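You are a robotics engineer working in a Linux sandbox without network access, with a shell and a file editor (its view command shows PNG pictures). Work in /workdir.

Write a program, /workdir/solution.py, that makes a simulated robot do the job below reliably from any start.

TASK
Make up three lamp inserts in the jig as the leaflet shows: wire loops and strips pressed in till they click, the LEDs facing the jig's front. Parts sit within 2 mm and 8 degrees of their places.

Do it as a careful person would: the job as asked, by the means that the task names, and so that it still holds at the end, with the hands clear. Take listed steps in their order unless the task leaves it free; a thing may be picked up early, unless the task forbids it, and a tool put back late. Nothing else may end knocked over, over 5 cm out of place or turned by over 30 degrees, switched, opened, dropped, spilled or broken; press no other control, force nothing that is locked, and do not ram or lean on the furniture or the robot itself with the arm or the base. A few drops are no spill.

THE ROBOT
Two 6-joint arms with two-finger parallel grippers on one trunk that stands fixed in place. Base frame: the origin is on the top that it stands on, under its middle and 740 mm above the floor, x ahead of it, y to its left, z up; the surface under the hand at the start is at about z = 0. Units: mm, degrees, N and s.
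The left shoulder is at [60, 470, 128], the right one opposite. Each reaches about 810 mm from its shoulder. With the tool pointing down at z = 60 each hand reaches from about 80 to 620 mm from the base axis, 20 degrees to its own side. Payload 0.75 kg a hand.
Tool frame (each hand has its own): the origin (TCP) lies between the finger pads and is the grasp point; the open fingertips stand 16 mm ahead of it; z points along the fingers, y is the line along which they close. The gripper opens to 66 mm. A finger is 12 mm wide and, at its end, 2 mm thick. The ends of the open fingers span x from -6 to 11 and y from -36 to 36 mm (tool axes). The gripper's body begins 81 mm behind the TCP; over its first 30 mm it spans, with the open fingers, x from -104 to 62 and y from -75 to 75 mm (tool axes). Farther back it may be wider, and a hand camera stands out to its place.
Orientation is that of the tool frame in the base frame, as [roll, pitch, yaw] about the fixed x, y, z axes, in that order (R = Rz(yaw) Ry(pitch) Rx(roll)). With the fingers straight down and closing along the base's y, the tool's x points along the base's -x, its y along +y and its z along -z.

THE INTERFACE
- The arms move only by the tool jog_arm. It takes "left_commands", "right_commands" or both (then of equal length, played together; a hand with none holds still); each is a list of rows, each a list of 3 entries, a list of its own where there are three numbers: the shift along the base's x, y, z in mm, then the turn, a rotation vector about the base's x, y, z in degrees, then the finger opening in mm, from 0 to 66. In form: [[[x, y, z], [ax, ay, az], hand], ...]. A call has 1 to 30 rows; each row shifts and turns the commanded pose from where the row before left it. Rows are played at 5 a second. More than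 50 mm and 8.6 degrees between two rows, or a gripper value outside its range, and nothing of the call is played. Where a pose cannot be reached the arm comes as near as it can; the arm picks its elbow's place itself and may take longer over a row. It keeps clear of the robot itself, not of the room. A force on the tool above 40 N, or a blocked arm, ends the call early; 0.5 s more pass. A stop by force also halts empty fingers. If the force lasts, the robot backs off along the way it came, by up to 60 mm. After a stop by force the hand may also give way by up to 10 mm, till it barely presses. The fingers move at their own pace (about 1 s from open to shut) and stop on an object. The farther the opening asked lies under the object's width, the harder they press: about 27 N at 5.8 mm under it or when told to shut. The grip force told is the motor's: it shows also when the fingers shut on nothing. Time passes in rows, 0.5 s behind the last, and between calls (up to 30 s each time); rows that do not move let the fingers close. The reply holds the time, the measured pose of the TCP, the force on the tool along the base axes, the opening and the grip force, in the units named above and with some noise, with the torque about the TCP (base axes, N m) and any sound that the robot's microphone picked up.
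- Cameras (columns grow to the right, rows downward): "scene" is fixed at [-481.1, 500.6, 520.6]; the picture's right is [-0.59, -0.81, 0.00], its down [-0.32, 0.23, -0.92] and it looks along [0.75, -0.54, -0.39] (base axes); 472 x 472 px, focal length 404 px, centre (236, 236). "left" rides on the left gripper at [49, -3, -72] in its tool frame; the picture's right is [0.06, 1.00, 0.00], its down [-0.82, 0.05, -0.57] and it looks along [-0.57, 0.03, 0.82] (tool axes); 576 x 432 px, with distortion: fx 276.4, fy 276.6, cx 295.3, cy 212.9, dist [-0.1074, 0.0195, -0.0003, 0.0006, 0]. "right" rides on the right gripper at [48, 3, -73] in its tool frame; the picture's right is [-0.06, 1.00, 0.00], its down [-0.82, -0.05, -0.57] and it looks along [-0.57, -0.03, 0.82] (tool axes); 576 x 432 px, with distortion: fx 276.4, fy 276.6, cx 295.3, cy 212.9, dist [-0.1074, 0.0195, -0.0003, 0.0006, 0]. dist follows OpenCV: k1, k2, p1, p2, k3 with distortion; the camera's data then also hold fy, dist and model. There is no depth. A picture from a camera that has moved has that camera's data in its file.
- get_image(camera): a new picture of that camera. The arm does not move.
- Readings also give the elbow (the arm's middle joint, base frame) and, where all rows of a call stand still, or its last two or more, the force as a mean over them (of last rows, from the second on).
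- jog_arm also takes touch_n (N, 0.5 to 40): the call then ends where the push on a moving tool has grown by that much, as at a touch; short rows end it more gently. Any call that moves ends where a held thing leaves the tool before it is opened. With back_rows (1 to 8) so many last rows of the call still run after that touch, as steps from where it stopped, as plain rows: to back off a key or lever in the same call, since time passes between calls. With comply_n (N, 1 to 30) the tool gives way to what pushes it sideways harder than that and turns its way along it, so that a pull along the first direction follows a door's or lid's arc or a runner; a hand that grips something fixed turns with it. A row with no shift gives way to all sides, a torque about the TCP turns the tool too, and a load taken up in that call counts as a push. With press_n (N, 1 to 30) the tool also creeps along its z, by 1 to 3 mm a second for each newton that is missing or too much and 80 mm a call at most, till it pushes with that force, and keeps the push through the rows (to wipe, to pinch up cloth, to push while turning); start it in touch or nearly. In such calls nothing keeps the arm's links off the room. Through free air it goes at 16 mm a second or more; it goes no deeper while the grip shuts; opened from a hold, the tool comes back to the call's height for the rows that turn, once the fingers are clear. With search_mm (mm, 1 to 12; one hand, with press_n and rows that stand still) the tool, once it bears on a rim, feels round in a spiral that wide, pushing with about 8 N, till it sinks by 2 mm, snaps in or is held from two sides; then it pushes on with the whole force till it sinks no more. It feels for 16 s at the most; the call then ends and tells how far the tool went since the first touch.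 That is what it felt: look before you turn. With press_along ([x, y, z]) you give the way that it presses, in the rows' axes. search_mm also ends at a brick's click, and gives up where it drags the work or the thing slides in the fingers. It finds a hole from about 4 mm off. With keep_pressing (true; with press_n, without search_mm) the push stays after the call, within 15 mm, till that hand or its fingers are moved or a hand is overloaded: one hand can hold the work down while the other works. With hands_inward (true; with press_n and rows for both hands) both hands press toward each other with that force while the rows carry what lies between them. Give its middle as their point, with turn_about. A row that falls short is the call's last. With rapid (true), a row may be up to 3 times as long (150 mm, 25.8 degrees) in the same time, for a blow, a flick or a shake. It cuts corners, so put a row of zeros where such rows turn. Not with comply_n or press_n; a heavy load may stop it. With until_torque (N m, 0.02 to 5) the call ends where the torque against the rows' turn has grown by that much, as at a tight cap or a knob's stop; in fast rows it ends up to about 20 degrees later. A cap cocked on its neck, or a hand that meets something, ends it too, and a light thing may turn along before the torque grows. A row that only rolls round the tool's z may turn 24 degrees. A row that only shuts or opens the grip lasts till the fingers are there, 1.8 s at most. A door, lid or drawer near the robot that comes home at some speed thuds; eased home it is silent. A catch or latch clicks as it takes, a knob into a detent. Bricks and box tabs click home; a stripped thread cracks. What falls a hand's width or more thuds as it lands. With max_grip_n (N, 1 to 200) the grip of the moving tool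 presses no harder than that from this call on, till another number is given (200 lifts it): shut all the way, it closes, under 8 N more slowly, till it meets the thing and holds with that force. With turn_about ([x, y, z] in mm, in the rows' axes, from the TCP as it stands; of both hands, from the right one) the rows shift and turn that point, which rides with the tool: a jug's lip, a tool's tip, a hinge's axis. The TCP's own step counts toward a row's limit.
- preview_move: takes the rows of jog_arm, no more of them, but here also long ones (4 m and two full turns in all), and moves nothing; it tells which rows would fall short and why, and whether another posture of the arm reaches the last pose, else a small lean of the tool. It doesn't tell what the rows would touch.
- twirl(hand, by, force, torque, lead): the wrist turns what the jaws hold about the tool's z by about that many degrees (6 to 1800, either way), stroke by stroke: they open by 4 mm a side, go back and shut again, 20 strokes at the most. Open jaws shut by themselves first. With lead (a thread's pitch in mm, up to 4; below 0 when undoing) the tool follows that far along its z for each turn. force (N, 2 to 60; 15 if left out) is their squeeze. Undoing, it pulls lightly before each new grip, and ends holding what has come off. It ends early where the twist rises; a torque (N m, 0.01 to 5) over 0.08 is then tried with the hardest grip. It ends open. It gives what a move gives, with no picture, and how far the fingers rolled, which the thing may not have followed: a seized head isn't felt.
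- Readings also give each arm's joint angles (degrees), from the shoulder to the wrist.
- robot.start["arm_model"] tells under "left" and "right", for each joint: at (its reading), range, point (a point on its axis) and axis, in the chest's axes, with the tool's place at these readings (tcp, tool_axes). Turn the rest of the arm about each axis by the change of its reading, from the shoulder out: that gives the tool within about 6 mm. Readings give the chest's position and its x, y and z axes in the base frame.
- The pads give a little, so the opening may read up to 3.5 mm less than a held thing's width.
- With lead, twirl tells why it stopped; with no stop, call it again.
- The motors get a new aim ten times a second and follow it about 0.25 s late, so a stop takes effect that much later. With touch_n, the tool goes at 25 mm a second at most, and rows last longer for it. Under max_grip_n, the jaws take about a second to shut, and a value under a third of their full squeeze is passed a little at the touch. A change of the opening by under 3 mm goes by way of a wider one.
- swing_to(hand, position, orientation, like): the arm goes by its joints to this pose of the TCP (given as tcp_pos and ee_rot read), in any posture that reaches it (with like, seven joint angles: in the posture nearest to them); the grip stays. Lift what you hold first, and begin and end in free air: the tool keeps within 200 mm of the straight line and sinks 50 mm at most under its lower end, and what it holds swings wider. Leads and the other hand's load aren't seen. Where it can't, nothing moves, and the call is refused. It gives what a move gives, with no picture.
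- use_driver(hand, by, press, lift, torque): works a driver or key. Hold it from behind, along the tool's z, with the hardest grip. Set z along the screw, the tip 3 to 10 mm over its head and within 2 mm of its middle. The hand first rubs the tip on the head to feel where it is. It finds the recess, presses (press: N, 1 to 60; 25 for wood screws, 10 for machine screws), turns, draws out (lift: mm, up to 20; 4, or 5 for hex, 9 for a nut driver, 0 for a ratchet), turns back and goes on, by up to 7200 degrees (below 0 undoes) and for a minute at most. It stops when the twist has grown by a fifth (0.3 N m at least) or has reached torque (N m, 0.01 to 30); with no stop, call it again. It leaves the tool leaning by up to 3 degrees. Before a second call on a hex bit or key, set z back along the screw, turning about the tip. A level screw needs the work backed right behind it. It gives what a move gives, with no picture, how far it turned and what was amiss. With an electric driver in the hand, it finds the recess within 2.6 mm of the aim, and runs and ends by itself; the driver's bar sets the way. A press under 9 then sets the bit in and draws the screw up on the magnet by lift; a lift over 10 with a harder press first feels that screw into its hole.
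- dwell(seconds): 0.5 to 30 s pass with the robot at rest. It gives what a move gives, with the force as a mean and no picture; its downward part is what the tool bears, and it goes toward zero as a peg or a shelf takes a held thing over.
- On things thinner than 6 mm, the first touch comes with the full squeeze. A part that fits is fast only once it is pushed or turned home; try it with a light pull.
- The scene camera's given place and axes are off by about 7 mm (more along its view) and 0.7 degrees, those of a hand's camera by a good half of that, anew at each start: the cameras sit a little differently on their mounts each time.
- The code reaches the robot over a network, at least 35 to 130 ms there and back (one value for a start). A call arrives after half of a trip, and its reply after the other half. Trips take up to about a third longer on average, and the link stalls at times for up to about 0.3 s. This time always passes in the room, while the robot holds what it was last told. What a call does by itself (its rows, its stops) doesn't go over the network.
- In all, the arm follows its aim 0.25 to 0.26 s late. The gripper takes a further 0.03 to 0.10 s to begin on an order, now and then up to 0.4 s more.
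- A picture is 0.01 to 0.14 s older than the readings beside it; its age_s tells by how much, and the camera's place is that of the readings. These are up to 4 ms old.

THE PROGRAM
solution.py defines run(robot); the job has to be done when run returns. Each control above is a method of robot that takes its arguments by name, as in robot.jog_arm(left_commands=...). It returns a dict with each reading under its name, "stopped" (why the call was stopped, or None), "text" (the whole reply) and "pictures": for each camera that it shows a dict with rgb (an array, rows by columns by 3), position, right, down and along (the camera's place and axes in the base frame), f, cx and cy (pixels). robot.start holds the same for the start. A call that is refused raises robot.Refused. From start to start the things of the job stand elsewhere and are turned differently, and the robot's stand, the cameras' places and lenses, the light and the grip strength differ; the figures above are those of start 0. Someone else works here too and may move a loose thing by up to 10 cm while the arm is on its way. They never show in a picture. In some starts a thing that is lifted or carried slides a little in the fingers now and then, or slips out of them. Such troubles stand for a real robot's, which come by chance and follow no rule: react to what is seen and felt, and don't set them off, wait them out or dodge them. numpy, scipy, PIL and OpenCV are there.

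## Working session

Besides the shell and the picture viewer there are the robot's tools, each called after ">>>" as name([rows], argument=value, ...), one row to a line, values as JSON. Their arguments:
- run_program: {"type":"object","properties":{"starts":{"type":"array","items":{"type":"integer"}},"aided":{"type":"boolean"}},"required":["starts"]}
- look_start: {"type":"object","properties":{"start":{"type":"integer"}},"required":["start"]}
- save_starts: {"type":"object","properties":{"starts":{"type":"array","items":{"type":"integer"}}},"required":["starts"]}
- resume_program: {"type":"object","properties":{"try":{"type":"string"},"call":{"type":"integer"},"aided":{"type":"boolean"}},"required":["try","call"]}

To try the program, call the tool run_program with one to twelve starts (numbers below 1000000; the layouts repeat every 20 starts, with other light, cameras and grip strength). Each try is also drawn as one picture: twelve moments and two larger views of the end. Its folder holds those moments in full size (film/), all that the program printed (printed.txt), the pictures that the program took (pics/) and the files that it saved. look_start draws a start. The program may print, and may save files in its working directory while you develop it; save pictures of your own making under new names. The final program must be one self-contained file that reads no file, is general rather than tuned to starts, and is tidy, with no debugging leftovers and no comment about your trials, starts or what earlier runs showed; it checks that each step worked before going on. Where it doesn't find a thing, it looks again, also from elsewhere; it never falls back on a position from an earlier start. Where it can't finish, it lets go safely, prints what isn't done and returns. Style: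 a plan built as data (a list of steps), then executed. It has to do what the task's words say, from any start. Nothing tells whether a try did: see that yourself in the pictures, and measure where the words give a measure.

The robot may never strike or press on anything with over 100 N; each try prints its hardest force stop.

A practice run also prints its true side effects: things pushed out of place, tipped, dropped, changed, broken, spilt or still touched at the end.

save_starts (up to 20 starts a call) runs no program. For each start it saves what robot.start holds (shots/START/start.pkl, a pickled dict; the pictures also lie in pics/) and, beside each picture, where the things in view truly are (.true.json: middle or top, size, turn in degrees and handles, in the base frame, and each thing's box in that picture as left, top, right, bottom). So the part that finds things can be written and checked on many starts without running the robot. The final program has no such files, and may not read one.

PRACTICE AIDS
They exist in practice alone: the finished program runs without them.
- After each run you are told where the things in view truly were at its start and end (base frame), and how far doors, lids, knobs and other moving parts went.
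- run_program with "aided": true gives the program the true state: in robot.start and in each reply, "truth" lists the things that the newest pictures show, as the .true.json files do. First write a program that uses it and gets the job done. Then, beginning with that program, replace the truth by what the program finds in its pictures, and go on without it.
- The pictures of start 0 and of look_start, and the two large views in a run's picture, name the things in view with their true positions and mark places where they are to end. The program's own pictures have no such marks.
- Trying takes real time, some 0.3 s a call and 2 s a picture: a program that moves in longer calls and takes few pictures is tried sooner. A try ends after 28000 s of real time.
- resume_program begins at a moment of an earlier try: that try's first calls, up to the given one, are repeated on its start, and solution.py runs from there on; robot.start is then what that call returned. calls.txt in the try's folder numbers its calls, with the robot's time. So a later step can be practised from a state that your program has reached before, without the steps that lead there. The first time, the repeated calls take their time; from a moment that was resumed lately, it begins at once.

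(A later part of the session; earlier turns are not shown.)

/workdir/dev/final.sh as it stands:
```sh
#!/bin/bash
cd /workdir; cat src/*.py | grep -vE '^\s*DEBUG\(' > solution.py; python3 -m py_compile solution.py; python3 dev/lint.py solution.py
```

```bash
cd /workdir; cat src/i_bench.py; cat dev/slide.py; cat dev/harness.py
```

```text
# ---------------------------------------------------------------- the bench as a whole

DOWN, HALF_TURN = np.diag([-1.0, 1.0, -1.0]), flat(0, 0, 0, 180)
ALOFT, TABLE = 350.0, box(-2000, 2000, -2000, 2000, -100, 0)
# side, bearing and distance from the shoulder, lean of the tool, and its roll
LOOKOUTS = [("left", -45, 380, 30, 150), ("left", -10, 260, 0, 45), ("left", -50, 320, 0, -45), ("left", -10, 260, 0, -15),
            ("right", 60, 330, 10, 0), ("right", 40, 260, 0, 0), ("right", 30, 380, 30, -150),
            ("left", -60, 340, 10, 0), ("left", 0, 260, 30, -150), ("left", -75, 300, 0, -90),
            ("right", 70, 380, 15, -150), ("left", -20, 400, 25, 90), ("left", -40, 260, 0, 120)]
# each fixture, what stands in it, where, and how loosely
FIXTURES = [(JIG, RING, RINGS, (0.2, 0.2, 0.1, 0.1, 0.1, 0.3)), (LOOP_RACK, LOOP, LOOP_HOLDERS, (0.5, 0.7, 0.1, 2, 4, 2)),
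            (STRIP_RACK, STRIP, STRIP_HOLDERS, (0.7, 0.4, 0.1, 1.6, 1, 2))]
NEXT_WORKPLACE = [box(-90, 400, -700, -190, 0, 110), box(110, 400, -700, -230, 0, 280)]
# how much the errors of the joints' readings change as an arm moves, and when it has gone astray
WANDER, ASTRAY = np.array([(0.5, 0.5, 0.7, 1.3, 1.3, 1.3), (0.2, 0.2, 0.25, 0.4, 0.4, 0.4)])
# how far a part may be from where it is taken to be: just pinched and sliding (the tool's axes), and in its seat
PINCHED, SLID, SEATED = np.array([(0.6, 0.15, 0.6, 0.6, 1.5, 0.6), (1.0, 0.05, 1.0, 0.2, 2.0, 0.2), (0.4, 0.4, 0.5, 1, 1, 2)])
# the ways in which a fallen cap comes to rest: flat, propped up on an edge, or on its tower
TUMBLED = [flat(0, 0, 0, yaw) @ pose(rotation=turn(turn(Z * way * 360 / ways) @ X * tilt)) @ pose(-4 * Z)
           for tilt, ways in ((0, 1), (20, 6), (135, 8), (160, 4)) for way in range(ways) for yaw in range(0, 360, 20)]
RESTS = {"left": (-10, 260, 0, 0), "right": (15, 260, 0, 0)}


def aloft(side, bearing, distance, lean, roll):
    facing = turn(Z * bearing)
    return pose(SHOULDER[side] * [1, 1, 0] + facing @ (distance, 0, ALOFT), facing @ turn(Y * -lean) @ DOWN @ turn(Z * roll))


class Bench:
    """The two arms and all that is known of the things around them.

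    The things' boxes are generous; `daring` is how much of that may be given up where there is no other way.
    """

    def __init__(self, robot):
        self.belief, self.sounds, adrift = Belief(), [], set(SHOULDER)
        self.arms = {side: Arm(robot, self.belief, self.sounds, adrift, side) for side in SHOULDER}
        self.things, self.photos, self.lost, self.surveyed, self.daring = [], [], [], False, 0
        self.walls = [box(-900, 900, 595, 900, 0, 900)]
        self.unknown = [box(240, 900, -900, 900, 30, 305), box(-900, 900, -900, 900, 30, 100)]

    def all(self, *kinds):
        return [thing for thing in self.things if thing.kind in kinds]

    def add(self, kind, local, sigmas, parent=None):
        self.things.append(Thing(kind, self.belief, local, sigmas, parent))
        return self.things[-1]

    def loose(self, kind):
        """The parts of a kind that lie on the table or stand in their rack."""
        return [part for part in self.all(kind) if part.parent is None or part.stands_in(LOOP_RACK, STRIP_RACK)]

    def inside(self, holder):
        return [thing for thing in self.things if holder and thing.parent is holder]

    def forget(self, part):
        self.lost.append(part.at[:3, 3] * [1, 1, 0])
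        self.things = [thing for thing in self.things if part not in (thing, thing.parent)]

    def held(self, arm):
        return next(iter(self.inside(arm.pinch)), None)

    def loaded(self):
        return [arm for arm in self.arms.values() if self.held(arm)]

    # ---- moving

    def other(self, arm):
        return next(each for each in self.arms.values() if each is not arm)

    def obstacles(self, without=()):
        """The boxes of all that stands still."""
        boxes = [placed(thing.at, thing.kind.boxes) for thing in self.things if thing not in without]
        for each in boxes:
            each[:, 3, :2] -= self.daring
        return np.concatenate([ROBOT_BOXES, self.walls + self.unknown, *boxes])

    def room(self, arm, others=None):
        """What an arm has to keep clear of, with the other arm where it is or in each of some postures."""
        other, held = self.other(arm), self.held(arm)
        frames = links(other.side, np.reshape(other.joints if others is None else others, (-1, 6)))
        boxes = [placed(frames[n], parts).reshape(-1, 4, 4) for n, parts in {**ARM_BOXES, 5: self.hand(other)}.items()]
        return Room(arm.side, np.concatenate([self.obstacles([held, *self.inside(held)]), [TABLE], *boxes]), self.hand(arm))

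    def hand(self, arm):
        held = self.held(arm)
        return [*hand_boxes(arm.opening), *(placed(inv(arm.at) @ held.at, held.kind.boxes) if held else ())]

    def make_room(self, arm, *tools):
        """Parks the other arm if it is near any of these poses of an arm."""
        postures = inverse(arm.side, np.array(tools))
        if (self.room(arm).clearance(postures) < np.minimum(self.room(arm, []).clearance(postures), 20)).any():
            self.park(self.other(arm))

    def reach(self, arm, tool):
        """Takes the tool to a pose by a free way. Tells whether there is one."""
        room, goal = self.room(arm), inverse(arm.side, tool)
        path = room.route(arm.joints, goal) if room.clearance(goal)[0] >= 0 else None
        if path is not None:
            arm.follow(path)
        return path is not None

    def travel(self, arm, tool):
        if not self.reach(arm, tool):
            self.park(self.other(arm))
            if not self.reach(arm, tool):
                raise Cramped(f"the {arm.side} arm has no free way")

    def rise(self, arm):
        """Takes a hand straight up over all that stands on the bench, leaning it outward as far as that takes."""
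        here, across = arm.at, turn(Z * arm.joints[0]) @ Y
        tools = [pose((*here[:2, 3], max(here[2, 3], ALOFT)), turn(-across * lean) @ here[:3, :3]) for lean in range(0, 60, 10)]
        arm.follow([arm.joints, max(inverse(arm.side, np.array(tools)), key=lambda goal: min(in_range(goal), 12))], 0.7)

    def look_out(self, side, *lookout):
        self.travel(self.arms[side], aloft(side, *lookout))
        return self.arms[side].photo()

    def park(self, arm):
        rest = aloft(arm.side, *RESTS[arm.side])
        if np.abs(inverse(arm.side, rest) - arm.joints).max() > 8:
            self.reach(arm, rest)

    def vantage(self, arm, place, height, bearing, distances, others=None):
        """A pose from which a free hand's camera sees a place, or None.

        It looks from about `height` degrees over the place and `bearing` degrees to either side of its x axis.
        """
        heading, lean, roll, aside, distance = np.array(list(itertools.product(
            range(0, 360, 15), range(0, 81, 10), (0, 180), (12, 25, 38), distances)), float).T
        tools = about(2, heading) @ about(1, -lean) @ pose(rotation=DOWN) @ about(2, roll)
        sights = (tools @ about(1, -aside))[:, :3, 2]
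        tools[:, :3, 3] = place[:3, 3] - sights * distance[:, None] - tools[:, :3, :3] @ arm.camera.local[:3, 3]
        joints, seen = inverse(arm.side, tools), -sights @ place[:3, :3]
        over = np.degrees(np.arcsin(np.clip(seen[:, 2], -1, 1))) - height
        beside = np.degrees(np.abs(np.arctan2(seen[:, 1], seen[:, 0]))) - bearing
        cost = distance / 40 + np.square(over / 12) + np.square(beside / 20) + np.linalg.norm(joints - arm.joints, axis=1) / 150
        likely = np.flatnonzero((in_range(joints) > 5) & (np.abs(over - 3) < 20) & (np.abs(beside) < 51))
        gap = self.room(arm, others).clearance(joints[likely])
        if not (gap > 18).any():
            return None
        best = likely[np.argmin(np.where(gap > 18, cost[likely] - gap / 8, np.inf))]
        DEBUG(1, "vantage", distance[best], over[best] + height, beside[best] + bearing, lean[best], roll[best], aside[best], gap[likely == best], joints[best])
        return tools[best]

    def outlooks(self, place):
        """Photos of the table round a place, from ever new sides."""
        for arm in self.arms.values():
            arm.opening = arm.opening if self.held(arm) else WIDE
        arms = sorted(self.arms.values(), key=lambda arm: norm(place - SHOULDER[arm.side]))
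        self.park(arms[1])
        toward = SHOULDER[arms[0].side] - place
        sides = np.degrees(np.arctan2(toward[1], toward[0])) + np.array([0, 100, -100, 180]) + 70 * max(len(self.lost) - 1, 0)
        plans = [(arm, flat(*place, yaw)) for arm in arms for yaw in sides] + [(self.arms[each[0]], each) for each in LOOKOUTS]
        for arm, aim in plans:
            tool = aloft(*aim) if isinstance(aim, tuple) else self.vantage(arm, aim, 65, 0, (280, 340, 400))
            if tool is not None and self.reach(arm, tool):
                self.look(arm, *self.all(JIG))
                yield self.photo

    # ---- seeing

    def scenery(self, photo, shape, at, without=()):
        """The other things that show near a shape, with their poses in the camera's frame."""
        def bounds(points):
            pixels = photo.pixels(points)
            return pixels.min(0), pixels.max(0)

        (low, high), camera, bodies = bounds(apply(at, shape.corners)), inv(photo.at), []
        for thing in self.things:
            if thing not in without and thing.kind is not LEAFLET:
                there = camera @ thing.at
                points = apply(there, thing.kind.shape.corners)
                first, last = bounds(points)
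                if points[:, 2].max() > 20 and (first < high + 8).all() and (last > low - 8).all():
                    bodies.append((thing.kind.shape, there))
        return bodies

    def match_thing(self, photo, thing, stricter=0.0):
        """Matches a thing, with all that is fixed to it, where it is expected. A better match may be a greater surprise."""
        fixed = [part for part in self.inside(thing) if part.kind is RING or part.kind is LOOP and part.home]
        shape = Shape(thing.kind.shape.height).join(thing.kind.shape, np.eye(4))
        for part in fixed:
            shape.join(part.kind.shape, part.nominal)
        other = self.other(photo.arm)
        loads = [part for part in map(self.held, self.loaded()) if part is not thing]
        photo.hide([(finger_shape(other.width), other.at), *((part.kind.shape, part.at) for part in loads)])
        guess, doubt = self.belief.expect(photo, thing)
        around = self.scenery(photo, shape, guess, [thing, *fixed, *loads])
        found = locate(photo, shape, guess, doubt, around, 0.2 if np.trace(doubt[:3, :3]) > 4 else 0.08)
        gate = np.interp(found.score - thing.kind.least, (0, 0.35), (10, 45))
        clear = found.score > thing.kind.least + stricter and found.gain > 0.15
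        good = clear and self.belief.learn(photo, thing, found.at, noise_of(found, thing.kind), gate)
        DEBUG(3, "measure", photo, thing, guess, doubt, found, good)
        from_above = inv(found.at)[2, 3] > 0.6 * norm(found.at[:3, 3])
        if good and thing.kind is CAP and from_above and thing.sureness < 0.1 and not thing.stands_in(RING):
            from_behind = locate(photo, shape, found.at @ HALF_TURN, spread(*[0.3] * 5, 2), around)
            self.check_front(thing, found.score - from_behind.score)
        return good

    @staticmethod
    def check_front(cap, evidence):
        """A cap looks much the same from behind, so each look from above adds to the evidence for its tab's side."""
        cap.sureness += evidence
        DEBUG(1, "front", evidence, cap.sureness)
        if cap.sureness < -0.03:
            cap.put(cap.local @ HALF_TURN, SEATED, cap.parent)
            cap.sureness = 0.0
            raise Trouble("the cap's tab is on its other side")

    def measure(self, photo, thing):
        """Learns where a thing is from a photo, searching farther if it isn't where expected. Tells whether it was seen."""
        if self.match_thing(photo, thing):
            return True
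        doubt = self.belief.doubt.copy()
        self.belief.loosen(photo.arm.depends[:6], ASTRAY)
        if thing.parent in [arm.pinch for arm in self.arms.values()]:
            self.belief.loosen(thing.parent.index, SLID * 3)
        elif thing.kind in (CAP, LOOP, STRIP):
            self.belief.loosen(thing.index, SEATED * 3)
        if self.match_thing(photo, thing, 0.2):
            return True
        self.belief.doubt = doubt
        return False

    def look(self, arm, *things):
        """Takes a photo and measures these things in it. Tells for each whether it was there."""
        self.photo = arm.photo()
        for each in self.arms.values():
            gone, each.last_look = np.abs(each.read - each.last_look), each.read
            self.belief.loosen(each.depends[:6], 0.02 + 0.015 * np.sqrt(gone) + 0.003 * norm(gone) * WANDER)
        return [self.measure(self.photo, thing) for thing in things]

    def distrust(self, times):
        """Doubts what has been learnt about the arms and their loads, so that a wrong belief doesn't last."""
        for arm in self.arms.values():
            self.belief.loosen(arm.depends[:6], ASTRAY * times)
            self.belief.loosen(arm.pinch.index, SLID * times)

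    def calibrate_mount(self, arm, photos):
        found = fit_fingers(photos, photos[0].width, inv(arm.camera.local))
        if found is None or not self.belief.learn(arm.camera, arm, found, spread(0.3, 0.1, 0.35, 0.15, 0.25, 0.15)):
            raise Trouble(f"the {arm.side} camera doesn't show its fingers")
        for photo in photos:
            photo.hide()

    def find_fixture(self, kind, parts, seats, sigmas):
        """Looks for a fixture in the photos, and adds it with the parts that stand in it."""
        yaws, whole = np.arange(-40, 41, 4), Shape().join(kind.shape, np.eye(4))
        for seat in seats if parts is RING else ():
            whole.join(parts.shape, seat)

        def seek(photo, guess, doubt):
            return locate(photo, whole, guess, doubt, [(parts.shape, guess @ seat) for seat in seats if parts is not RING])

        hints = [(score, at, photo) for photo in self.photos
                 for score, at in peaks(votes(photo, kind, yaws), yaws, kind.height, 2)]
        tried = [(score, seek(photo, inv(photo.at) @ at, spread(4, 4, 8, 1.2, 1.2, 2)), at, photo)
                 for score, at, photo in sorted(hints, key=lambda hint: -hint[0])[:4]]
        score, found, at, photo = max(tried, key=lambda each: each[0] * each[1].score)
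        DEBUG(1, kind.name, [(round(t[0], 2), round(t[1].score, 2), t[2][:2, 3]) for t in tried])
        if score < 0.2 or found.score < 0.25:
            return
        fixture = self.add(kind, at, STANDING)
        for seat in seats:
            self.add(parts, seat, sigmas, fixture)
        self.belief.learn(photo, fixture, found.at, noise_of(found, kind))
        for other in self.photos:
            if other is not photo and extent(other, whole, inv(other.at) @ fixture.at)[1] > 0.55:
                found = seek(other, *self.belief.expect(other, fixture))
                if found.score > 0.3:
                    self.belief.learn(other, fixture, found.at, noise_of(found, kind))

    def find_leaflet(self):
        yaws = np.arange(-36, 37, 2)
        score, at = peaks(sum(votes(photo, LEAFLET, yaws) for photo in self.photos), yaws, 0, 1)[0]
        DEBUG(1, "leaflet", score)
        if score > 0.6:
            self.add(LEAFLET, at, STANDING)

    def find_walls(self):
        """Takes all that lies beyond the table's far and left edges for walls."""
        wood = np.array([layer(photo, "wood", 0) for photo in self.photos])
        seen, wooden = (~np.isnan(wood)).sum(0), np.nansum(wood, 0)
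        xs, ys = GRID[:, 0, 0], GRID[0, :, 1]

        def edge(places, seen, wooden):
            return places[(wooden > 0.45 * seen) & (wooden > 12)].max(initial=595)

        left = edge(ys, seen[xs > 150][:100].sum(0), wooden[xs > 150][:100].sum(0))
        far = edge(xs, seen[:, (ys > 330) & (ys < left)].sum(1), wooden[:, (ys > 330) & (ys < left)].sum(1))
        self.walls = [box(-900, 1200, left + 4, 1200, 0, 900), box(far + 4, 1200, -1200, 1200, 0, 900)]

    def recognise_cap(self, photo, near):
        """Matches a cap that stands near a place, whichever way it is turned."""
        guesses, around = self.likely_poses(photo, near, [flat(0, 0, 0, yaw) for yaw in range(0, 360, 15)], 9, 40)
        return max((locate(photo, CAP.shape, guess, spread(0.5, 0.5, 0.5, 0.5, 0.5, 4), around)
                    for guess in (*guesses[:2], guesses[0] @ HALF_TURN)), key=lambda found: found.score)

    def recognise_fallen_cap(self, photo, near):
        """Matches a cap that shows at a place on the table, however it lies and whatever it lies on."""
        sight = photo.at[:3, 3] - near
        guesses, around = self.likely_poses(photo, near + sight * 14 / sight[2], TUMBLED, 16, 32)
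        fine = max(1.0, extent(photo, CAP.shape, guesses[0])[0] / 120)
        return max((match(photo, CAP.shape, guess, spread(5, 5, 5, 10, 10, 10), (2 * fine, fine), around, guess, 12)
                    for guess in (*guesses[:6], guesses[0] @ HALF_TURN)), key=lambda found: found.gain)

    def likely_poses(self, photo, near, poses, reach, pixels):
        """Slides a cap in each of these poses about a place, drawn that large. Gives them best first, and the scenery."""
        there = inv(photo.at) @ pose(near)
        around, shrink = self.scenery(photo, CAP.shape, there), max(1.0, extent(photo, CAP.shape, there)[0] / pixels)
        slid = [slide(photo, CAP.shape, there @ each, reach * photo.f / norm(there[:3, 3]), shrink, around) for each in poses]
        return [at for at, _ in sorted(slid, key=lambda each: -each[1])], around

    def find_caps(self, photos, fallen=False):
        """Adds the caps that show in these photos and aren't known yet; fallen ones may lie on a fixture, or upside down."""
        free = ~covered(self.obstacles(self.all(JIG, LOOP_RACK, STRIP_RACK) if fallen else ()), 8)
        hints = [(score, at[:3, 3], photo) for photo in photos
                 for score, at in peaks(votes(photo, CAP, [0]) * free, [0], 0, 4)]
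        hints.sort(key=lambda hint: norm(hint[1] - hint[2].at[:3, 3]) / max(hint[0], 0.01))
        for score, near, photo in hints:
            if score > 0.35 and len(self.all(CAP)) < 3 and all(norm((cap.at[:3, 3] - near)[:2]) > 35 for cap in self.all(CAP)):
                found = (self.recognise_fallen_cap if fallen else self.recognise_cap)(photo, near)
                at = photo.at @ found.at
                DEBUG(1, "cap", round(score, 2), round(found.score, 2), round(found.gain, 2), at[:3, 3], at[:3, 2], yaw_of(at))
                if min(found.score, found.gain + 0.08) > 0.68:
                    standing = not fallen or at[2, 2] > 0.99 and at[2, 3] < 7
                    cap = self.add(CAP, flat(*at[:2, 3], 0, yaw_of(at)), STANDING) if standing else self.add(CAP, at, LYING)
                    self.belief.learn(photo, cap, found.at, noise_of(found, CAP))

    def survey(self):
        """Looks over the bench from one lookout after another, until all that the job needs is found."""
        for arm in self.arms.values():
            arm.steady()
            self.rise(arm)
        for lookout in LOOKOUTS[:7]:
            self.photos.append(self.look_out(*lookout))
        for arm in self.arms.values():
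            self.calibrate_mount(arm, [photo for photo in self.photos if photo.arm is arm])
        fresh = self.photos
        for lookout in [*LOOKOUTS[7:], None]:
            for fixture in FIXTURES:
                if not self.all(fixture[0]):
                    self.find_fixture(*fixture)
            if not self.all(LEAFLET):
                self.find_leaflet()
            self.find_walls()
            self.find_caps(fresh)
            missing = [kind.name for kind in (JIG, LOOP_RACK, STRIP_RACK, LEAFLET) if not self.all(kind)]
            if lookout is None or len(self.all(CAP)) == 3 and not missing:
                break
            fresh = [self.look_out(*lookout)]
            self.photos = self.photos + fresh
        if missing:
            raise Trouble("not found: " + ", ".join(missing))
        self.unknown, self.surveyed = list(placed(self.all(LOOP_RACK)[0].at, NEXT_WORKPLACE)), True
def experiment(robot):
    travel, seen, heights = RealBench.travel, set(), [100, 0, 50]
    def sliding(self, arm, tool):
        held = self.held(arm)
        if held and held.kind is STRIP and id(held) not in seen:
            h = heights[len(seen) % 3]; seen.add(id(held))
            travel(self, arm, pose(Z * h) @ tool)
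            DEBUG(0, 'SLIDE from', held.at[:3, 3])
            r = robot.jog_arm(**{arm.side + '_commands': [[[0, 0, 0], [0, 0, 0], w] for w in (4, 0, 0, 0)]})
            arm.take(r); DEBUG(0, 'width', arm.width)
        travel(self, arm, tool)
    RealBench.travel = sliding
    real_run(robot)
Fit.tries = 4


import pickle, time, traceback, os, sys, io
np.set_printoptions(precision=2, suppress=True, linewidth=220)
NOTES, MEASURES, REC, PAST = [], [], None, {}
def DEBUG(level, *what):
    global BENCH
    call = REC.count if REC else 0
    if what[0] == '==':
        BENCH = what[-1]; what = what[:-1] + ('wall', round(time.time() - REC.t0))
        if what[1] >= LAST: raise Enough()
        if what[1] and not os.path.exists(f'state{what[1]}.pkl'): save_state(f'state{what[1]}.pkl', (BENCH, what[1], REC.count))
    if level == 3:
        _, photo, thing, guess, doubt, found, good = what
        MEASURES.append((call, thing.kind.name, guess, found.at, found.score, good, doubt, photo.arm.camera.local, photo.width,
                         [(t.kind.name, inv(photo.at) @ t.at) for t in BENCH.things if t is not thing and t.kind is not LEAFLET]))
        what = ('  see', thing.kind.name, good, round(found.score, 2), 'inn', twist_of(inv(guess) @ found.at), 'prior', np.sqrt(np.diag(doubt)), 'noise', np.sqrt(np.diag(noise_of(found, thing.kind))))
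    line = f'[{call}] ' + ' '.join(f'{w:.2f}' if isinstance(w, float) else str(w) for w in what)
    NOTES.append(line)
    if level <= LOUD: print(line)
class Enough(Exception): pass
class Recorder:
    def __init__(s, robot, count=0):
        s._r = robot; s.start = robot.start; s.Refused = robot.Refused; s.log = {count: ('start', {}, robot.start)}; s.t0 = time.time(); s.count = count
    def __getattr__(s, name):
        def call(**k):
            r = PAST[s.count + 1][2] if s.count + 1 in PAST else getattr(s._r, name)(**k); s.count += 1; s.log[s.count] = (name, k, r); return r
        return call
def named():
    grasps = {id(g): f'HANDLING[{k}].grasps[{n}]' for k in ('CAP', 'LOOP', 'STRIP') for n, g in enumerate(HANDLING[globals()[k]].grasps)}
    grasps |= {id(g): f'PASSING[{k!r}].grasps[{n}]' for k in PASSING for n, g in enumerate(PASSING[k].grasps)}
    return grasps | {id(v): k for k, v in globals().items() if k != 'Bench' and isinstance(v, (Kind, Recorder)) or k != 'Bench' and isinstance(v, type) and v.__module__ == Kind.__module__}
def save_state(path, state):
    names = named()
    class P(pickle.Pickler):
        def persistent_id(s, o):
            if isinstance(o, Photo): return 'NOTHING'
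            return names.get(id(o))
        def reducer_override(s, o):
            if id(type(o)) in names: return object.__new__, (type(o),), o.__dict__
            return NotImplemented
    with open(path, 'wb') as f: P(f).dump(state)
NOTHING = None
def load_state(path):
    class U(pickle.Unpickler):
        def persistent_load(s, k): return eval(k)
    return U(open(path, 'rb')).load()
real_run, RealBench = run, Bench
def resumed(robot):
    global BENCH
    path, _, upto = RESUME.partition(':')
    if path == 'auto': path = min(pickle.load(open('/workdir/dev/index.pkl', 'rb')).items(), key=lambda e: min(norm(e[1] - p['position']) for p in robot.start['pictures'].values()))[0]; print(path)
    BENCH, first, REC.count = load_state(path); REC.log = {}
    if upto: PAST.update({n: e for n, e in pickle.load(open(os.path.dirname(path) + '/log.pkl', 'rb'))[0].items() if n <= int(upto)})
    for k, v in dict(lost=[], surveyed=True, sounds=[1] * sum(t.home for t in BENCH.things if t.kind in (LOOP, STRIP))).items(): BENCH.__dict__.setdefault(k, v)
    adrift = set(SHOULDER)
    for a in BENCH.arms.values(): a.sounds = BENCH.sounds; a.__dict__.setdefault('adrift', adrift)
    for t in BENCH.things: t.__dict__.setdefault('slot', t.nominal)
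    return BENCH
def run(robot):
    global REC, Bench
    REC = Recorder(robot)
    try:
        if RESUME:
            b = resumed(robot); Bench = lambda robot: b
        (globals().get('experiment') or real_run)(REC)
    except Enough: pass
    except Exception: DEBUG(0, traceback.format_exc())
    pickle.dump((REC.log, MEASURES), open('log.pkl', 'wb')); open('notes.txt', 'w').write('\n'.join(NOTES))
    print('calls', REC.count, 'pics', sum(n == 'get_image' for n, _, _ in REC.log.values()), 'wall', round(time.time() - REC.t0), 'cpu', round(time.process_time()))
```

```bash
cd /workdir; dev/final.sh; wc -l solution.py; grep -n "DEBUG\|open(" solution.py | head; cp -r src dev/src_050
```

```text
unused local votes total
unused local ready bench
2210 lines False
2209 solution.py
```

>>> run_program(starts=[200,201,202,203,204,205,206,207,208,209,210,211])

```text
start 200: the program ran to its end; ended at 718 s after 524 calls; force stops 0; side effects: none; picture: runs/050_start200/film.png
truly, at the start (base frame, mm): switch cap middle [193.0, 202.0, 11.0], turned -19.0 degrees; switch cap middle [97.0, 8.0, 11.0], turned 22.0 degrees; switch cap middle [232.0, 391.0, 11.0], turned -173.0 degrees; wire loop middle [239.0, -229.0, 24.0], turned -90.0 degrees; wire loop middle [239.0, -274.0, 24.0], turned -90.0 degrees; light strip middle [367.0, 348.0, 156.0], turned 180.0 degrees; wire loop middle [239.0, -319.0, 24.0], turned -90.0 degrees; wire loop middle [291.0, -229.0, 24.0], turned -90.0 degrees; light strip middle [367.0, 290.0, 156.0], turned -180.0 degrees; wire loop middle [291.0, -274.0, 24.0], turned -90.0 degrees; wire loop middle [291.0, -321.0, 24.0], turned -90.0 degrees; led stick middle [357.0, -532.0, 44.0], turned -90.0 degrees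; battery middle [313.0, -532.0, 35.0], turned -90.0 degrees; insert leaflet middle [498.0, -73.0, 133.0], turned -74.0 degrees; white knob middle [220.0, -510.0, 8.0], turned -90.0 degrees; led stick middle [357.0, -580.0, 44.0], turned -90.0 degrees
truly, at the end (base frame, mm): switch cap middle [267.0, -90.0, 23.0], turned -179.0 degrees; switch cap middle [267.0, 0.0, 23.0], turned -178.0 degrees; switch cap middle [267.0, 90.0, 23.0], turned 179.0 degrees; wire loop middle [281.0, 1.0, 28.0], turned -1.0 degrees; wire loop middle [257.0, 90.0, 28.0], turned -3.0 degrees; light strip middle [270.0, -90.0, 169.0], turned -178.0 degrees; wire loop middle [281.0, 90.0, 28.0], turned -3.0 degrees; wire loop middle [258.0, -90.0, 28.0], turned 1.0 degrees; light strip middle [269.0, 1.0, 169.0], turned -178.0 degrees; wire loop middle [282.0, -90.0, 28.0], turned 1.0 degrees; wire loop middle [257.0, 0.0, 28.0], turned 2.0 degrees; light strip middle [269.0, 90.0, 169.0], turned 180.0 degrees; led stick middle [357.0, -532.0, 44.0], turned -90.0 degrees; battery middle [313.0, -532.0, 35.0], turned -90.0 degrees; led stick middle [357.0, -580.0, 44.0], turned -90.0 degrees; battery middle [313.0, -580.0, 35.0], turned -90.0 degrees
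strip in the right ring: something is in the left hand's way
All three inserts are made up.

start 201: the program ran to its end; ended at 484 s after 335 calls; force stops 0; side effects: none; picture: runs/050_start201/film.png
truly, at the start (base frame, mm): switch cap middle [329.0, 74.0, 11.0], turned -2.0 degrees; switch cap middle [93.0, -14.0, 11.0], turned 83.0 degrees; switch cap middle [230.0, 325.0, 11.0], turned 64.0 degrees; wire loop middle [189.0, -179.0, 24.0], turned -90.0 degrees; wire loop middle [189.0, -224.0, 24.0], turned -90.0 degrees; light strip middle [317.0, 398.0, 156.0], turned 180.0 degrees; wire loop middle [189.0, -269.0, 24.0], turned -90.0 degrees; wire loop middle [241.0, -179.0, 24.0], turned -90.0 degrees; light strip middle [317.0, 340.0, 156.0], turned 180.0 degrees; wire loop middle [241.0, -224.0, 24.0], turned -90.0 degrees; wire loop middle [241.0, -271.0, 24.0], turned -90.0 degrees; light strip middle [317.0, 282.0, 156.0], turned 180.0 degrees; led stick middle [307.0, -482.0, 44.0], turned -90.0 degrees; battery middle [263.0, -482.0, 35.0], turned -90.0 degrees; led stick middle [307.0, -530.0, 44.0], turned -90.0 degrees; battery middle [263.0, -530.0, 35.0], turned -90.0 degrees
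truly, at the end (base frame, mm): switch cap middle [217.0, -40.0, 23.0], turned 180.0 degrees; switch cap middle [217.0, 140.0, 23.0], turned 179.0 degrees; switch cap middle [217.0, 50.0, 23.0], turned -179.0 degrees; wire loop middle [231.0, 50.0, 28.0], turned -1.0 degrees; wire loop middle [188.0, -226.0, 24.0], turned -73.0 degrees; light strip middle [219.0, -40.0, 169.0], turned 179.0 degrees; wire loop middle [207.0, 140.0, 28.0], turned -1.0 degrees; wire loop middle [231.0, -40.0, 28.0], turned 0.0 degrees; light strip middle [219.0, 50.0, 169.0], turned -179.0 degrees; wire loop middle [231.0, 139.0, 28.0], turned -5.0 degrees; wire loop middle [207.0, 50.0, 28.0], turned 1.0 degrees; light strip middle [219.0, 140.0, 169.0], turned 179.0 degrees; led stick middle [307.0, -482.0, 44.0], turned -90.0 degrees; battery middle [263.0, -482.0, 35.0], turned -90.0 degrees; led stick middle [307.0, -530.0, 44.0], turned -90.0 degrees; battery middle [263.0, -530.0, 35.0], turned -90.0 degrees
back loop in the left ring: the left arm was stopped: stopped in row 1 (right hand): the held thing left the tool; the commanded pose is now the measured one
front loop in the right ring: no loop is found
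front loop in the right ring: no loop is found
front loop in the right ring: no loop is found
front loop in the right ring: no loop is found
front loop in the right ring: no loop is found
front loop in the right ring: no loop is found
front loop in the right ring: no loop is found
front loop in the right ring: no loop is found
Not done: front loop in the right ring

start 202: the program ran to its end; ended at 576 s after 396 calls; force stops 0; side effects: none; picture: runs/050_start202/film.png
truly, at the start (base frame, mm): switch cap middle [397.0, 291.0, 11.0], turned 128.0 degrees; switch cap middle [99.0, 306.0, 11.0], turned -38.0 degrees; switch cap middle [92.0, 127.0, 11.0], turned 89.0 degrees; light strip middle [317.0, 398.0, 156.0], turned 180.0 degrees; wire loop middle [241.0, -179.0, 24.0], turned -90.0 degrees; light strip middle [317.0, 340.0, 156.0], turned 180.0 degrees; wire loop middle [241.0, -224.0, 24.0], turned -90.0 degrees; wire loop middle [241.0, -271.0, 24.0], turned -90.0 degrees; light strip middle [317.0, 282.0, 156.0], turned 180.0 degrees; insert leaflet middle [466.0, -102.0, 133.0], turned -81.0 degrees; led stick middle [307.0, -482.0, 44.0], turned -90.0 degrees; battery middle [263.0, -482.0, 35.0], turned -90.0 degrees; led stick middle [307.0, -530.0, 44.0], turned -90.0 degrees; white knob middle [170.0, -460.0, 8.0], turned -90.0 degrees; battery middle [263.0, -530.0, 35.0], turned -90.0 degrees; led stick middle [307.0, -578.0, 44.0], turned -90.0 degrees
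truly, at the end (base frame, mm): switch cap middle [217.0, 50.0, 23.0], turned -178.0 degrees; switch cap middle [217.0, 140.0, 23.0], turned 178.0 degrees; switch cap middle [216.0, -40.0, 23.0], turned -179.0 degrees; wire loop middle [207.0, 50.0, 28.0], turned 3.0 degrees; wire loop middle [231.0, 139.0, 28.0], turned -2.0 degrees; light strip middle [219.0, -40.0, 169.0], turned -180.0 degrees; wire loop middle [231.0, 51.0, 28.0], turned -2.0 degrees; wire loop middle [207.0, -40.0, 28.0], turned -1.0 degrees; light strip middle [219.0, 50.0, 169.0], turned -179.0 degrees; wire loop middle [207.0, 140.0, 28.0], turned -2.0 degrees; wire loop middle [231.0, -40.0, 28.0], turned 0.0 degrees; light strip middle [219.0, 140.0, 169.0], turned 178.0 degrees; led stick middle [307.0, -482.0, 44.0], turned -90.0 degrees; battery middle [263.0, -482.0, 35.0], turned -90.0 degrees; led stick middle [307.0, -530.0, 44.0], turned -90.0 degrees; battery middle [263.0, -530.0, 35.0], turned -90.0 degrees
All three inserts are made up.

start 203: the program ran to its end; ended at 568 s after 390 calls; force stops 0; side effects: none; picture: runs/050_start203/film.png
truly, at the start (base frame, mm): switch cap middle [165.0, 75.0, 11.0], turned -120.0 degrees; switch cap middle [156.0, 170.0, 11.0], turned 171.0 degrees; switch cap middle [182.0, 258.0, 11.0], turned -70.0 degrees; wire loop middle [239.0, -229.0, 24.0], turned -90.0 degrees; wire loop middle [239.0, -274.0, 24.0], turned -90.0 degrees; light strip middle [367.0, 348.0, 156.0], turned 180.0 degrees; wire loop middle [239.0, -319.0, 24.0], turned -90.0 degrees; wire loop middle [291.0, -229.0, 24.0], turned -90.0 degrees; light strip middle [367.0, 290.0, 156.0], turned 180.0 degrees; wire loop middle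 [291.0, -274.0, 24.0], turned -90.0 degrees; wire loop middle [291.0, -321.0, 24.0], turned -90.0 degrees; light strip middle [367.0, 232.0, 156.0], turned 180.0 degrees; led stick middle [357.0, -532.0, 44.0], turned -90.0 degrees; battery middle [313.0, -532.0, 35.0], turned -90.0 degrees; insert leaflet middle [462.0, -135.0, 133.0], turned -82.0 degrees; led stick middle [357.0, -580.0, 44.0], turned -90.0 degrees
truly, at the end (base frame, mm): switch cap middle [267.0, -90.0, 23.0], turned 180.0 degrees; switch cap middle [267.0, 0.0, 23.0], turned 180.0 degrees; switch cap middle [267.0, 90.0, 23.0], turned -179.0 degrees; wire loop middle [281.0, 0.0, 28.0], turned 3.0 degrees; wire loop middle [257.0, 90.0, 28.0], turned 2.0 degrees; light strip middle [269.0, -90.0, 169.0], turned -178.0 degrees; wire loop middle [281.0, 91.0, 28.0], turned 5.0 degrees; wire loop middle [257.0, -90.0, 28.0], turned 0.0 degrees; light strip middle [269.0, 0.0, 169.0], turned 180.0 degrees; wire loop middle [281.0, -90.0, 28.0], turned -1.0 degrees; wire loop middle [257.0, 0.0, 28.0], turned -3.0 degrees; light strip middle [269.0, 90.0, 169.0], turned 179.0 degrees; led stick middle [357.0, -532.0, 44.0], turned -90.0 degrees; battery middle [313.0, -532.0, 35.0], turned -90.0 degrees; led stick middle [357.0, -580.0, 44.0], turned -90.0 degrees; battery middle [313.0, -580.0, 35.0], turned -90.0 degrees
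All three inserts are made up.

start 204: the program ran to its end; ended at 676 s after 445 calls; force stops 0; side effects: none; picture: runs/050_start204/film.png
truly, at the start (base frame, mm): switch cap middle [346.0, 219.0, 11.0], turned 146.0 degrees; switch cap middle [241.0, 549.0, 11.0], turned 97.0 degrees; switch cap middle [140.0, 122.0, 11.0], turned -55.0 degrees; wire loop middle [239.0, -79.0, 24.0], turned -90.0 degrees; wire loop middle [239.0, -124.0, 24.0], turned -90.0 degrees; light strip middle [367.0, 498.0, 156.0], turned 180.0 degrees; wire loop middle [239.0, -169.0, 24.0], turned -90.0 degrees; wire loop middle [291.0, -79.0, 24.0], turned -90.0 degrees; light strip middle [367.0, 440.0, 156.0], turned 180.0 degrees; wire loop middle [291.0, -124.0, 24.0], turned -90.0 degrees; wire loop middle [291.0, -171.0, 24.0], turned -90.0 degrees; light strip middle [367.0, 382.0, 156.0], turned 180.0 degrees; led stick middle [357.0, -382.0, 44.0], turned -90.0 degrees; battery middle [313.0, -382.0, 35.0], turned -90.0 degrees; insert leaflet middle [518.0, 5.0, 133.0], turned -98.0 degrees; led stick middle [357.0, -430.0, 44.0], turned -90.0 degrees
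truly, at the end (base frame, mm): switch cap middle [266.0, 240.0, 23.0], turned -179.0 degrees; switch cap middle [266.0, 150.0, 23.0], turned -180.0 degrees; switch cap middle [267.0, 60.0, 23.0], turned -179.0 degrees; wire loop middle [281.0, 240.0, 28.0], turned 1.0 degrees; wire loop middle [281.0, 150.0, 28.0], turned 1.0 degrees; light strip middle [269.0, 60.0, 169.0], turned -179.0 degrees; wire loop middle [281.0, 60.0, 28.0], turned 1.0 degrees; wire loop middle [257.0, 240.0, 28.0], turned 0.0 degrees; light strip middle [269.0, 150.0, 169.0], turned 180.0 degrees; wire loop middle [257.0, 150.0, 28.0], turned -1.0 degrees; wire loop middle [257.0, 60.0, 28.0], turned 1.0 degrees; light strip middle [269.0, 240.0, 169.0], turned -179.0 degrees; led stick middle [357.0, -382.0, 44.0], turned -90.0 degrees; led stick middle [357.0, -430.0, 44.0], turned -90.0 degrees; battery middle [313.0, -382.0, 35.0], turned -90.0 degrees; battery middle [313.0, -430.0, 35.0], turned -90.0 degrees
cap in the middle ring: the left arm was stopped: stopped in row 27 (left hand): the held thing left the tool; the commanded pose is now the measured one
cap in the middle ring: the cap isn't seen where it was
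All three inserts are made up.

start 205: the program ran to its end; ended at 554 s after 384 calls; force stops 0; side effects: none; picture: runs/050_start205/film.png
truly, at the start (base frame, mm): switch cap middle [309.0, 425.0, 11.0], turned -142.0 degrees; switch cap middle [122.0, 2.0, 11.0], turned -25.0 degrees; switch cap middle [116.0, 224.0, 11.0], turned -156.0 degrees; wire loop middle [239.0, -229.0, 24.0], turned -90.0 degrees; wire loop middle [239.0, -274.0, 24.0], turned -90.0 degrees; light strip middle [367.0, 348.0, 156.0], turned 180.0 degrees; wire loop middle [239.0, -319.0, 24.0], turned -90.0 degrees; wire loop middle [291.0, -229.0, 24.0], turned -90.0 degrees; light strip middle [367.0, 290.0, 156.0], turned 180.0 degrees; wire loop middle [291.0, -274.0, 24.0], turned -90.0 degrees; wire loop middle [291.0, -321.0, 24.0], turned -90.0 degrees; light strip middle [367.0, 232.0, 156.0], turned 180.0 degrees; insert leaflet middle [519.0, -23.0, 133.0], turned -105.0 degrees; led stick middle [357.0, -532.0, 44.0], turned -90.0 degrees; battery middle [313.0, -532.0, 35.0], turned -90.0 degrees; white knob middle [220.0, -510.0, 8.0], turned -90.0 degrees
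truly, at the end (base frame, mm): switch cap middle [267.0, 90.0, 23.0], turned 179.0 degrees; switch cap middle [267.0, -90.0, 23.0], turned -180.0 degrees; switch cap middle [267.0, 0.0, 23.0], turned 179.0 degrees; wire loop middle [281.0, 0.0, 28.0], turned -2.0 degrees; wire loop middle [257.0, 90.0, 28.0], turned -2.0 degrees; light strip middle [269.0, -90.0, 169.0], turned -178.0 degrees; wire loop middle [281.0, 90.0, 28.0], turned 2.0 degrees; wire loop middle [257.0, -91.0, 28.0], turned 1.0 degrees; light strip middle [269.0, 0.0, 169.0], turned -180.0 degrees; wire loop middle [281.0, -90.0, 28.0], turned 0.0 degrees; wire loop middle [257.0, 0.0, 28.0], turned -1.0 degrees; light strip middle [269.0, 90.0, 169.0], turned 179.0 degrees; led stick middle [357.0, -532.0, 44.0], turned -90.0 degrees; battery middle [313.0, -532.0, 35.0], turned -90.0 degrees; led stick middle [357.0, -580.0, 44.0], turned -90.0 degrees; battery middle [313.0, -580.0, 35.0], turned -90.0 degrees
All three inserts are made up.

start 206: the program ran to its end; ended at 493 s after 350 calls; force stops 0; side effects: none; picture: runs/050_start206/film.png
truly, at the start (base frame, mm): switch cap middle [216.0, 164.0, 11.0], turned -124.0 degrees; switch cap middle [337.0, 358.0, 11.0], turned -159.0 degrees; switch cap middle [279.0, 454.0, 11.0], turned -11.0 degrees; wire loop middle [289.0, -179.0, 24.0], turned -90.0 degrees; wire loop middle [289.0, -224.0, 24.0], turned -90.0 degrees; light strip middle [417.0, 398.0, 156.0], turned 180.0 degrees; wire loop middle [289.0, -269.0, 24.0], turned -90.0 degrees; wire loop middle [341.0, -179.0, 24.0], turned -90.0 degrees; light strip middle [417.0, 340.0, 156.0], turned 180.0 degrees; wire loop middle [341.0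, -224.0, 24.0], turned -90.0 degrees; wire loop middle [341.0, -271.0, 24.0], turned -90.0 degrees; light strip middle [417.0, 282.0, 156.0], turned 180.0 degrees; insert leaflet middle [553.0, 23.0, 133.0], turned -79.0 degrees; battery middle [363.0, -482.0, 35.0], turned -90.0 degrees; led stick middle [407.0, -482.0, 44.0], turned -90.0 degrees; white knob middle [270.0, -460.0, 8.0], turned -90.0 degrees
truly, at the end (base frame, mm): switch cap middle [316.0, 140.0, 23.0], turned 179.0 degrees; switch cap middle [316.0, 50.0, 23.0], turned -179.0 degrees; switch cap middle [317.0, -40.0, 23.0], turned 179.0 degrees; wire loop middle [307.0, 50.0, 28.0], turned 3.0 degrees; wire loop middle [331.0, 140.0, 28.0], turned -1.0 degrees; light strip middle [319.0, -40.0, 169.0], turned 179.0 degrees; wire loop middle [331.0, 51.0, 28.0], turned 1.0 degrees; wire loop middle [307.0, -40.0, 28.0], turned 0.0 degrees; light strip middle [319.0, 50.0, 169.0], turned -179.0 degrees; wire loop middle [307.0, 141.0, 28.0], turned 0.0 degrees; wire loop middle [331.0, -40.0, 28.0], turned 0.0 degrees; light strip middle [319.0, 140.0, 169.0], turned 179.0 degrees; led stick middle [407.0, -482.0, 44.0], turned -90.0 degrees; battery middle [363.0, -482.0, 35.0], turned -90.0 degrees; led stick middle [407.0, -530.0, 44.0], turned -90.0 degrees; battery middle [363.0, -530.0, 35.0], turned -90.0 degrees
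All three inserts are made up.

start 207: the program ran to its end; ended at 507 s after 353 calls; force stops 0; side effects: none; picture: runs/050_start207/film.png
truly, at the start (base frame, mm): switch cap middle [338.0, 368.0, 11.0], turned -137.0 degrees; switch cap middle [107.0, 269.0, 11.0], turned -2.0 degrees; switch cap middle [190.0, 153.0, 11.0], turned -69.0 degrees; wire loop middle [289.0, -229.0, 24.0], turned -90.0 degrees; wire loop middle [289.0, -274.0, 24.0], turned -90.0 degrees; light strip middle [417.0, 348.0, 156.0], turned 180.0 degrees; wire loop middle [289.0, -319.0, 24.0], turned -90.0 degrees; wire loop middle [341.0, -229.0, 24.0], turned -90.0 degrees; light strip middle [417.0, 290.0, 156.0], turned 180.0 degrees; wire loop middle [341.0, -274.0, 24.0], turned -90.0 degrees; wire loop middle [341.0, -321.0, 24.0], turned -90.0 degrees; light strip middle [417.0, 232.0, 156.0], turned 180.0 degrees; insert leaflet middle [547.0, -48.0, 133.0], turned -89.0 degrees; led stick middle [407.0, -532.0, 44.0], turned -90.0 degrees; battery middle [363.0, -532.0, 35.0], turned -90.0 degrees; white knob middle [270.0, -510.0, 8.0], turned -90.0 degrees
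truly, at the end (base frame, mm): switch cap middle [317.0, 0.0, 23.0], turned 179.0 degrees; switch cap middle [317.0, 90.0, 23.0], turned 180.0 degrees; switch cap middle [317.0, -90.0, 23.0], turned 179.0 degrees; wire loop middle [307.0, 0.0, 28.0], turned -1.0 degrees; wire loop middle [331.0, 90.0, 28.0], turned 2.0 degrees; light strip middle [319.0, -90.0, 169.0], turned 178.0 degrees; wire loop middle [331.0, 0.0, 28.0], turned 0.0 degrees; wire loop middle [307.0, -90.0, 28.0], turned 0.0 degrees; light strip middle [319.0, 0.0, 169.0], turned 180.0 degrees; wire loop middle [307.0, 90.0, 28.0], turned -1.0 degrees; wire loop middle [331.0, -90.0, 28.0], turned -2.0 degrees; light strip middle [319.0, 90.0, 169.0], turned 180.0 degrees; led stick middle [407.0, -532.0, 44.0], turned -90.0 degrees; battery middle [363.0, -532.0, 35.0], turned -90.0 degrees; white knob middle [270.0, -510.0, 8.0], turned -90.0 degrees; led stick middle [407.0, -580.0, 44.0], turned -90.0 degrees
All three inserts are made up.

start 208: the program ran to its end; ended at 508 s after 351 calls; force stops 0; side effects: none; picture: runs/050_start208/film.png
truly, at the start (base frame, mm): switch cap middle [179.0, 67.0, 11.0], turned -101.0 degrees; switch cap middle [553.0, 399.0, 11.0], turned -70.0 degrees; switch cap middle [169.0, 142.0, 11.0], turned -160.0 degrees; wire loop middle [289.0, -129.0, 24.0], turned -90.0 degrees; wire loop middle [289.0, -174.0, 24.0], turned -90.0 degrees; light strip middle [417.0, 448.0, 156.0], turned 180.0 degrees; wire loop middle [289.0, -219.0, 24.0], turned -90.0 degrees; wire loop middle [341.0, -129.0, 24.0], turned -90.0 degrees; light strip middle [417.0, 390.0, 156.0], turned 180.0 degrees; wire loop middle [341.0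, -174.0, 24.0], turned -90.0 degrees; wire loop middle [341.0, -221.0, 24.0], turned -90.0 degrees; light strip middle [417.0, 332.0, 156.0], turned 180.0 degrees; insert leaflet middle [562.0, 72.0, 133.0], turned -92.0 degrees; led stick middle [407.0, -432.0, 44.0], turned -90.0 degrees; battery middle [363.0, -432.0, 35.0], turned -90.0 degrees; white knob middle [270.0, -410.0, 8.0], turned -90.0 degrees
truly, at the end (base frame, mm): switch cap middle [317.0, 10.0, 23.0], turned 180.0 degrees; switch cap middle [317.0, 100.0, 23.0], turned 178.0 degrees; switch cap middle [316.0, 190.0, 23.0], turned 178.0 degrees; wire loop middle [331.0, 10.0, 28.0], turned 2.0 degrees; wire loop middle [331.0, 189.0, 28.0], turned -2.0 degrees; light strip middle [319.0, 10.0, 169.0], turned 180.0 degrees; wire loop middle [331.0, 99.0, 28.0], turned -2.0 degrees; wire loop middle [307.0, 100.0, 28.0], turned -2.0 degrees; light strip middle [319.0, 100.0, 169.0], turned 179.0 degrees; wire loop middle [307.0, 190.0, 28.0], turned -2.0 degrees; wire loop middle [307.0, 10.0, 28.0], turned -2.0 degrees; light strip middle [319.0, 190.0, 169.0], turned 178.0 degrees; led stick middle [407.0, -432.0, 44.0], turned -90.0 degrees; battery middle [363.0, -432.0, 35.0], turned -90.0 degrees; led stick middle [407.0, -480.0, 44.0], turned -90.0 degrees; battery middle [363.0, -480.0, 35.0], turned -90.0 degrees
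All three inserts are made up.

start 209: the program ran to its end; ended at 667 s after 505 calls; force stops 0; side effects: none; picture: runs/050_start209/film.png
truly, at the start (base frame, mm): switch cap middle [148.0, 154.0, 11.0], turned 15.0 degrees; switch cap middle [468.0, 431.0, 11.0], turned -90.0 degrees; switch cap middle [190.0, 415.0, 11.0], turned 179.0 degrees; wire loop middle [239.0, -129.0, 24.0], turned -90.0 degrees; wire loop middle [239.0, -174.0, 24.0], turned -90.0 degrees; light strip middle [367.0, 448.0, 156.0], turned 180.0 degrees; wire loop middle [239.0, -219.0, 24.0], turned -90.0 degrees; wire loop middle [291.0, -129.0, 24.0], turned -90.0 degrees; light strip middle [367.0, 390.0, 156.0], turned 180.0 degrees; wire loop middle [291.0, -174.0, 24.0], turned -90.0 degrees; wire loop middle [291.0, -221.0, 24.0], turned -90.0 degrees; light strip middle [367.0, 332.0, 156.0], turned 180.0 degrees; insert leaflet middle [546.0, 138.0, 133.0], turned -90.0 degrees; led stick middle [357.0, -432.0, 44.0], turned -90.0 degrees; battery middle [313.0, -432.0, 35.0], turned -90.0 degrees; led stick middle [357.0, -480.0, 44.0], turned -90.0 degrees
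truly, at the end (base frame, mm): switch cap middle [267.0, 10.0, 23.0], turned 177.0 degrees; switch cap middle [266.0, 190.0, 23.0], turned 179.0 degrees; switch cap middle [266.0, 100.0, 23.0], turned 180.0 degrees; wire loop middle [257.0, 100.0, 28.0], turned -1.0 degrees; wire loop middle [281.0, 190.0, 28.0], turned -4.0 degrees; light strip middle [269.0, 10.0, 169.0], turned 177.0 degrees; wire loop middle [281.0, 100.0, 28.0], turned 0.0 degrees; wire loop middle [257.0, 10.0, 28.0], turned -2.0 degrees; light strip middle [269.0, 100.0, 169.0], turned 180.0 degrees; wire loop middle [257.0, 190.0, 28.0], turned -1.0 degrees; wire loop middle [281.0, 9.0, 28.0], turned -6.0 degrees; light strip middle [269.0, 190.0, 169.0], turned 179.0 degrees; led stick middle [357.0, -432.0, 44.0], turned -90.0 degrees; battery middle [313.0, -432.0, 35.0], turned -90.0 degrees; led stick middle [357.0, -480.0, 44.0], turned -90.0 degrees; battery middle [313.0, -480.0, 35.0], turned -90.0 degrees
back loop in the right ring: the loop doesn't sit right
All three inserts are made up.

start 210: the program ran to its end; ended at 520 s after 350 calls; force stops 0; side effects: none; picture: runs/050_start210/film.png
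truly, at the start (base frame, mm): switch cap middle [419.0, 145.0, 11.0], turned 151.0 degrees; switch cap middle [332.0, 291.0, 11.0], turned 103.0 degrees; switch cap middle [439.0, 229.0, 11.0], turned -80.0 degrees; wire loop middle [289.0, -129.0, 24.0], turned -90.0 degrees; wire loop middle [289.0, -174.0, 24.0], turned -90.0 degrees; light strip middle [417.0, 448.0, 156.0], turned 180.0 degrees; wire loop middle [289.0, -219.0, 24.0], turned -90.0 degrees; wire loop middle [341.0, -129.0, 24.0], turned -90.0 degrees; light strip middle [417.0, 390.0, 156.0], turned 180.0 degrees; wire loop middle [341.0, -174.0, 24.0], turned -90.0 degrees; wire loop middle [341.0, -221.0, 24.0], turned -90.0 degrees; light strip middle [417.0, 332.0, 156.0], turned 180.0 degrees; insert leaflet middle [591.0, 163.0, 133.0], turned -92.0 degrees; battery middle [363.0, -432.0, 35.0], turned -90.0 degrees; white knob middle [270.0, -410.0, 8.0], turned -90.0 degrees; led stick middle [407.0, -432.0, 44.0], turned -90.0 degrees
truly, at the end (base frame, mm): switch cap middle [317.0, 190.0, 23.0], turned -179.0 degrees; switch cap middle [317.0, 10.0, 23.0], turned -180.0 degrees; switch cap middle [316.0, 100.0, 23.0], turned 180.0 degrees; wire loop middle [331.0, 10.0, 28.0], turned 1.0 degrees; wire loop middle [331.0, 191.0, 28.0], turned 1.0 degrees; light strip middle [319.0, 10.0, 169.0], turned -180.0 degrees; wire loop middle [331.0, 100.0, 28.0], turned 0.0 degrees; wire loop middle [307.0, 10.0, 28.0], turned 0.0 degrees; light strip middle [319.0, 100.0, 169.0], turned 179.0 degrees; wire loop middle [307.0, 190.0, 28.0], turned -1.0 degrees; wire loop middle [307.0, 100.0, 28.0], turned -1.0 degrees; light strip middle [319.0, 190.0, 169.0], turned -180.0 degrees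; led stick middle [407.0, -432.0, 44.0], turned -90.0 degrees; battery middle [363.0, -432.0, 35.0], turned -90.0 degrees; led stick middle [407.0, -480.0, 44.0], turned -90.0 degrees; battery middle [363.0, -480.0, 35.0], turned -90.0 degrees
All three inserts are made up.

start 211: the program ran to its end; ended at 533 s after 368 calls; force stops 0; side effects: none; picture: runs/050_start211/film.png
truly, at the start (base frame, mm): switch cap middle [564.0, 252.0, 11.0], turned 65.0 degrees; switch cap middle [415.0, 70.0, 11.0], turned 17.0 degrees; switch cap middle [183.0, -50.0, 11.0], turned 122.0 degrees; wire loop middle [289.0, -229.0, 24.0], turned -90.0 degrees; wire loop middle [289.0, -274.0, 24.0], turned -90.0 degrees; light strip middle [417.0, 348.0, 156.0], turned 180.0 degrees; wire loop middle [289.0, -319.0, 24.0], turned -90.0 degrees; wire loop middle [341.0, -229.0, 24.0], turned -90.0 degrees; light strip middle [417.0, 290.0, 156.0], turned 180.0 degrees; wire loop middle [341.0, -274.0, 24.0], turned -90.0 degrees; wire loop middle [341.0, -321.0, 24.0], turned -90.0 degrees; light strip middle [417.0, 232.0, 156.0], turned 180.0 degrees; insert leaflet middle [585.0, -99.0, 133.0], turned -86.0 degrees; battery middle [363.0, -532.0, 35.0], turned -90.0 degrees; led stick middle [407.0, -532.0, 44.0], turned -90.0 degrees; white knob middle [270.0, -510.0, 8.0], turned -90.0 degrees
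truly, at the end (base frame, mm): switch cap middle [316.0, 0.0, 23.0], turned 179.0 degrees; switch cap middle [317.0, 90.0, 23.0], turned 179.0 degrees; switch cap middle [317.0, -90.0, 23.0], turned 178.0 degrees; wire loop middle [307.0, 1.0, 28.0], turned -1.0 degrees; wire loop middle [331.0, 90.0, 28.0], turned -1.0 degrees; light strip middle [319.0, -90.0, 169.0], turned 178.0 degrees; wire loop middle [331.0, 0.0, 28.0], turned 2.0 degrees; wire loop middle [307.0, -89.0, 28.0], turned -1.0 degrees; light strip middle [319.0, 0.0, 169.0], turned 178.0 degrees; wire loop middle [307.0, 91.0, 28.0], turned -1.0 degrees; wire loop middle [331.0, -90.0, 28.0], turned -1.0 degrees; light strip middle [319.0, 90.0, 169.0], turned 180.0 degrees; led stick middle [407.0, -532.0, 44.0], turned -90.0 degrees; battery middle [363.0, -532.0, 35.0], turned -90.0 degrees; white knob middle [270.0, -510.0, 8.0], turned -90.0 degrees; led stick middle [407.0, -580.0, 44.0], turned -90.0 degrees
cap in the left ring: the fingers didn't get hold of the cap
All three inserts are made up.
```

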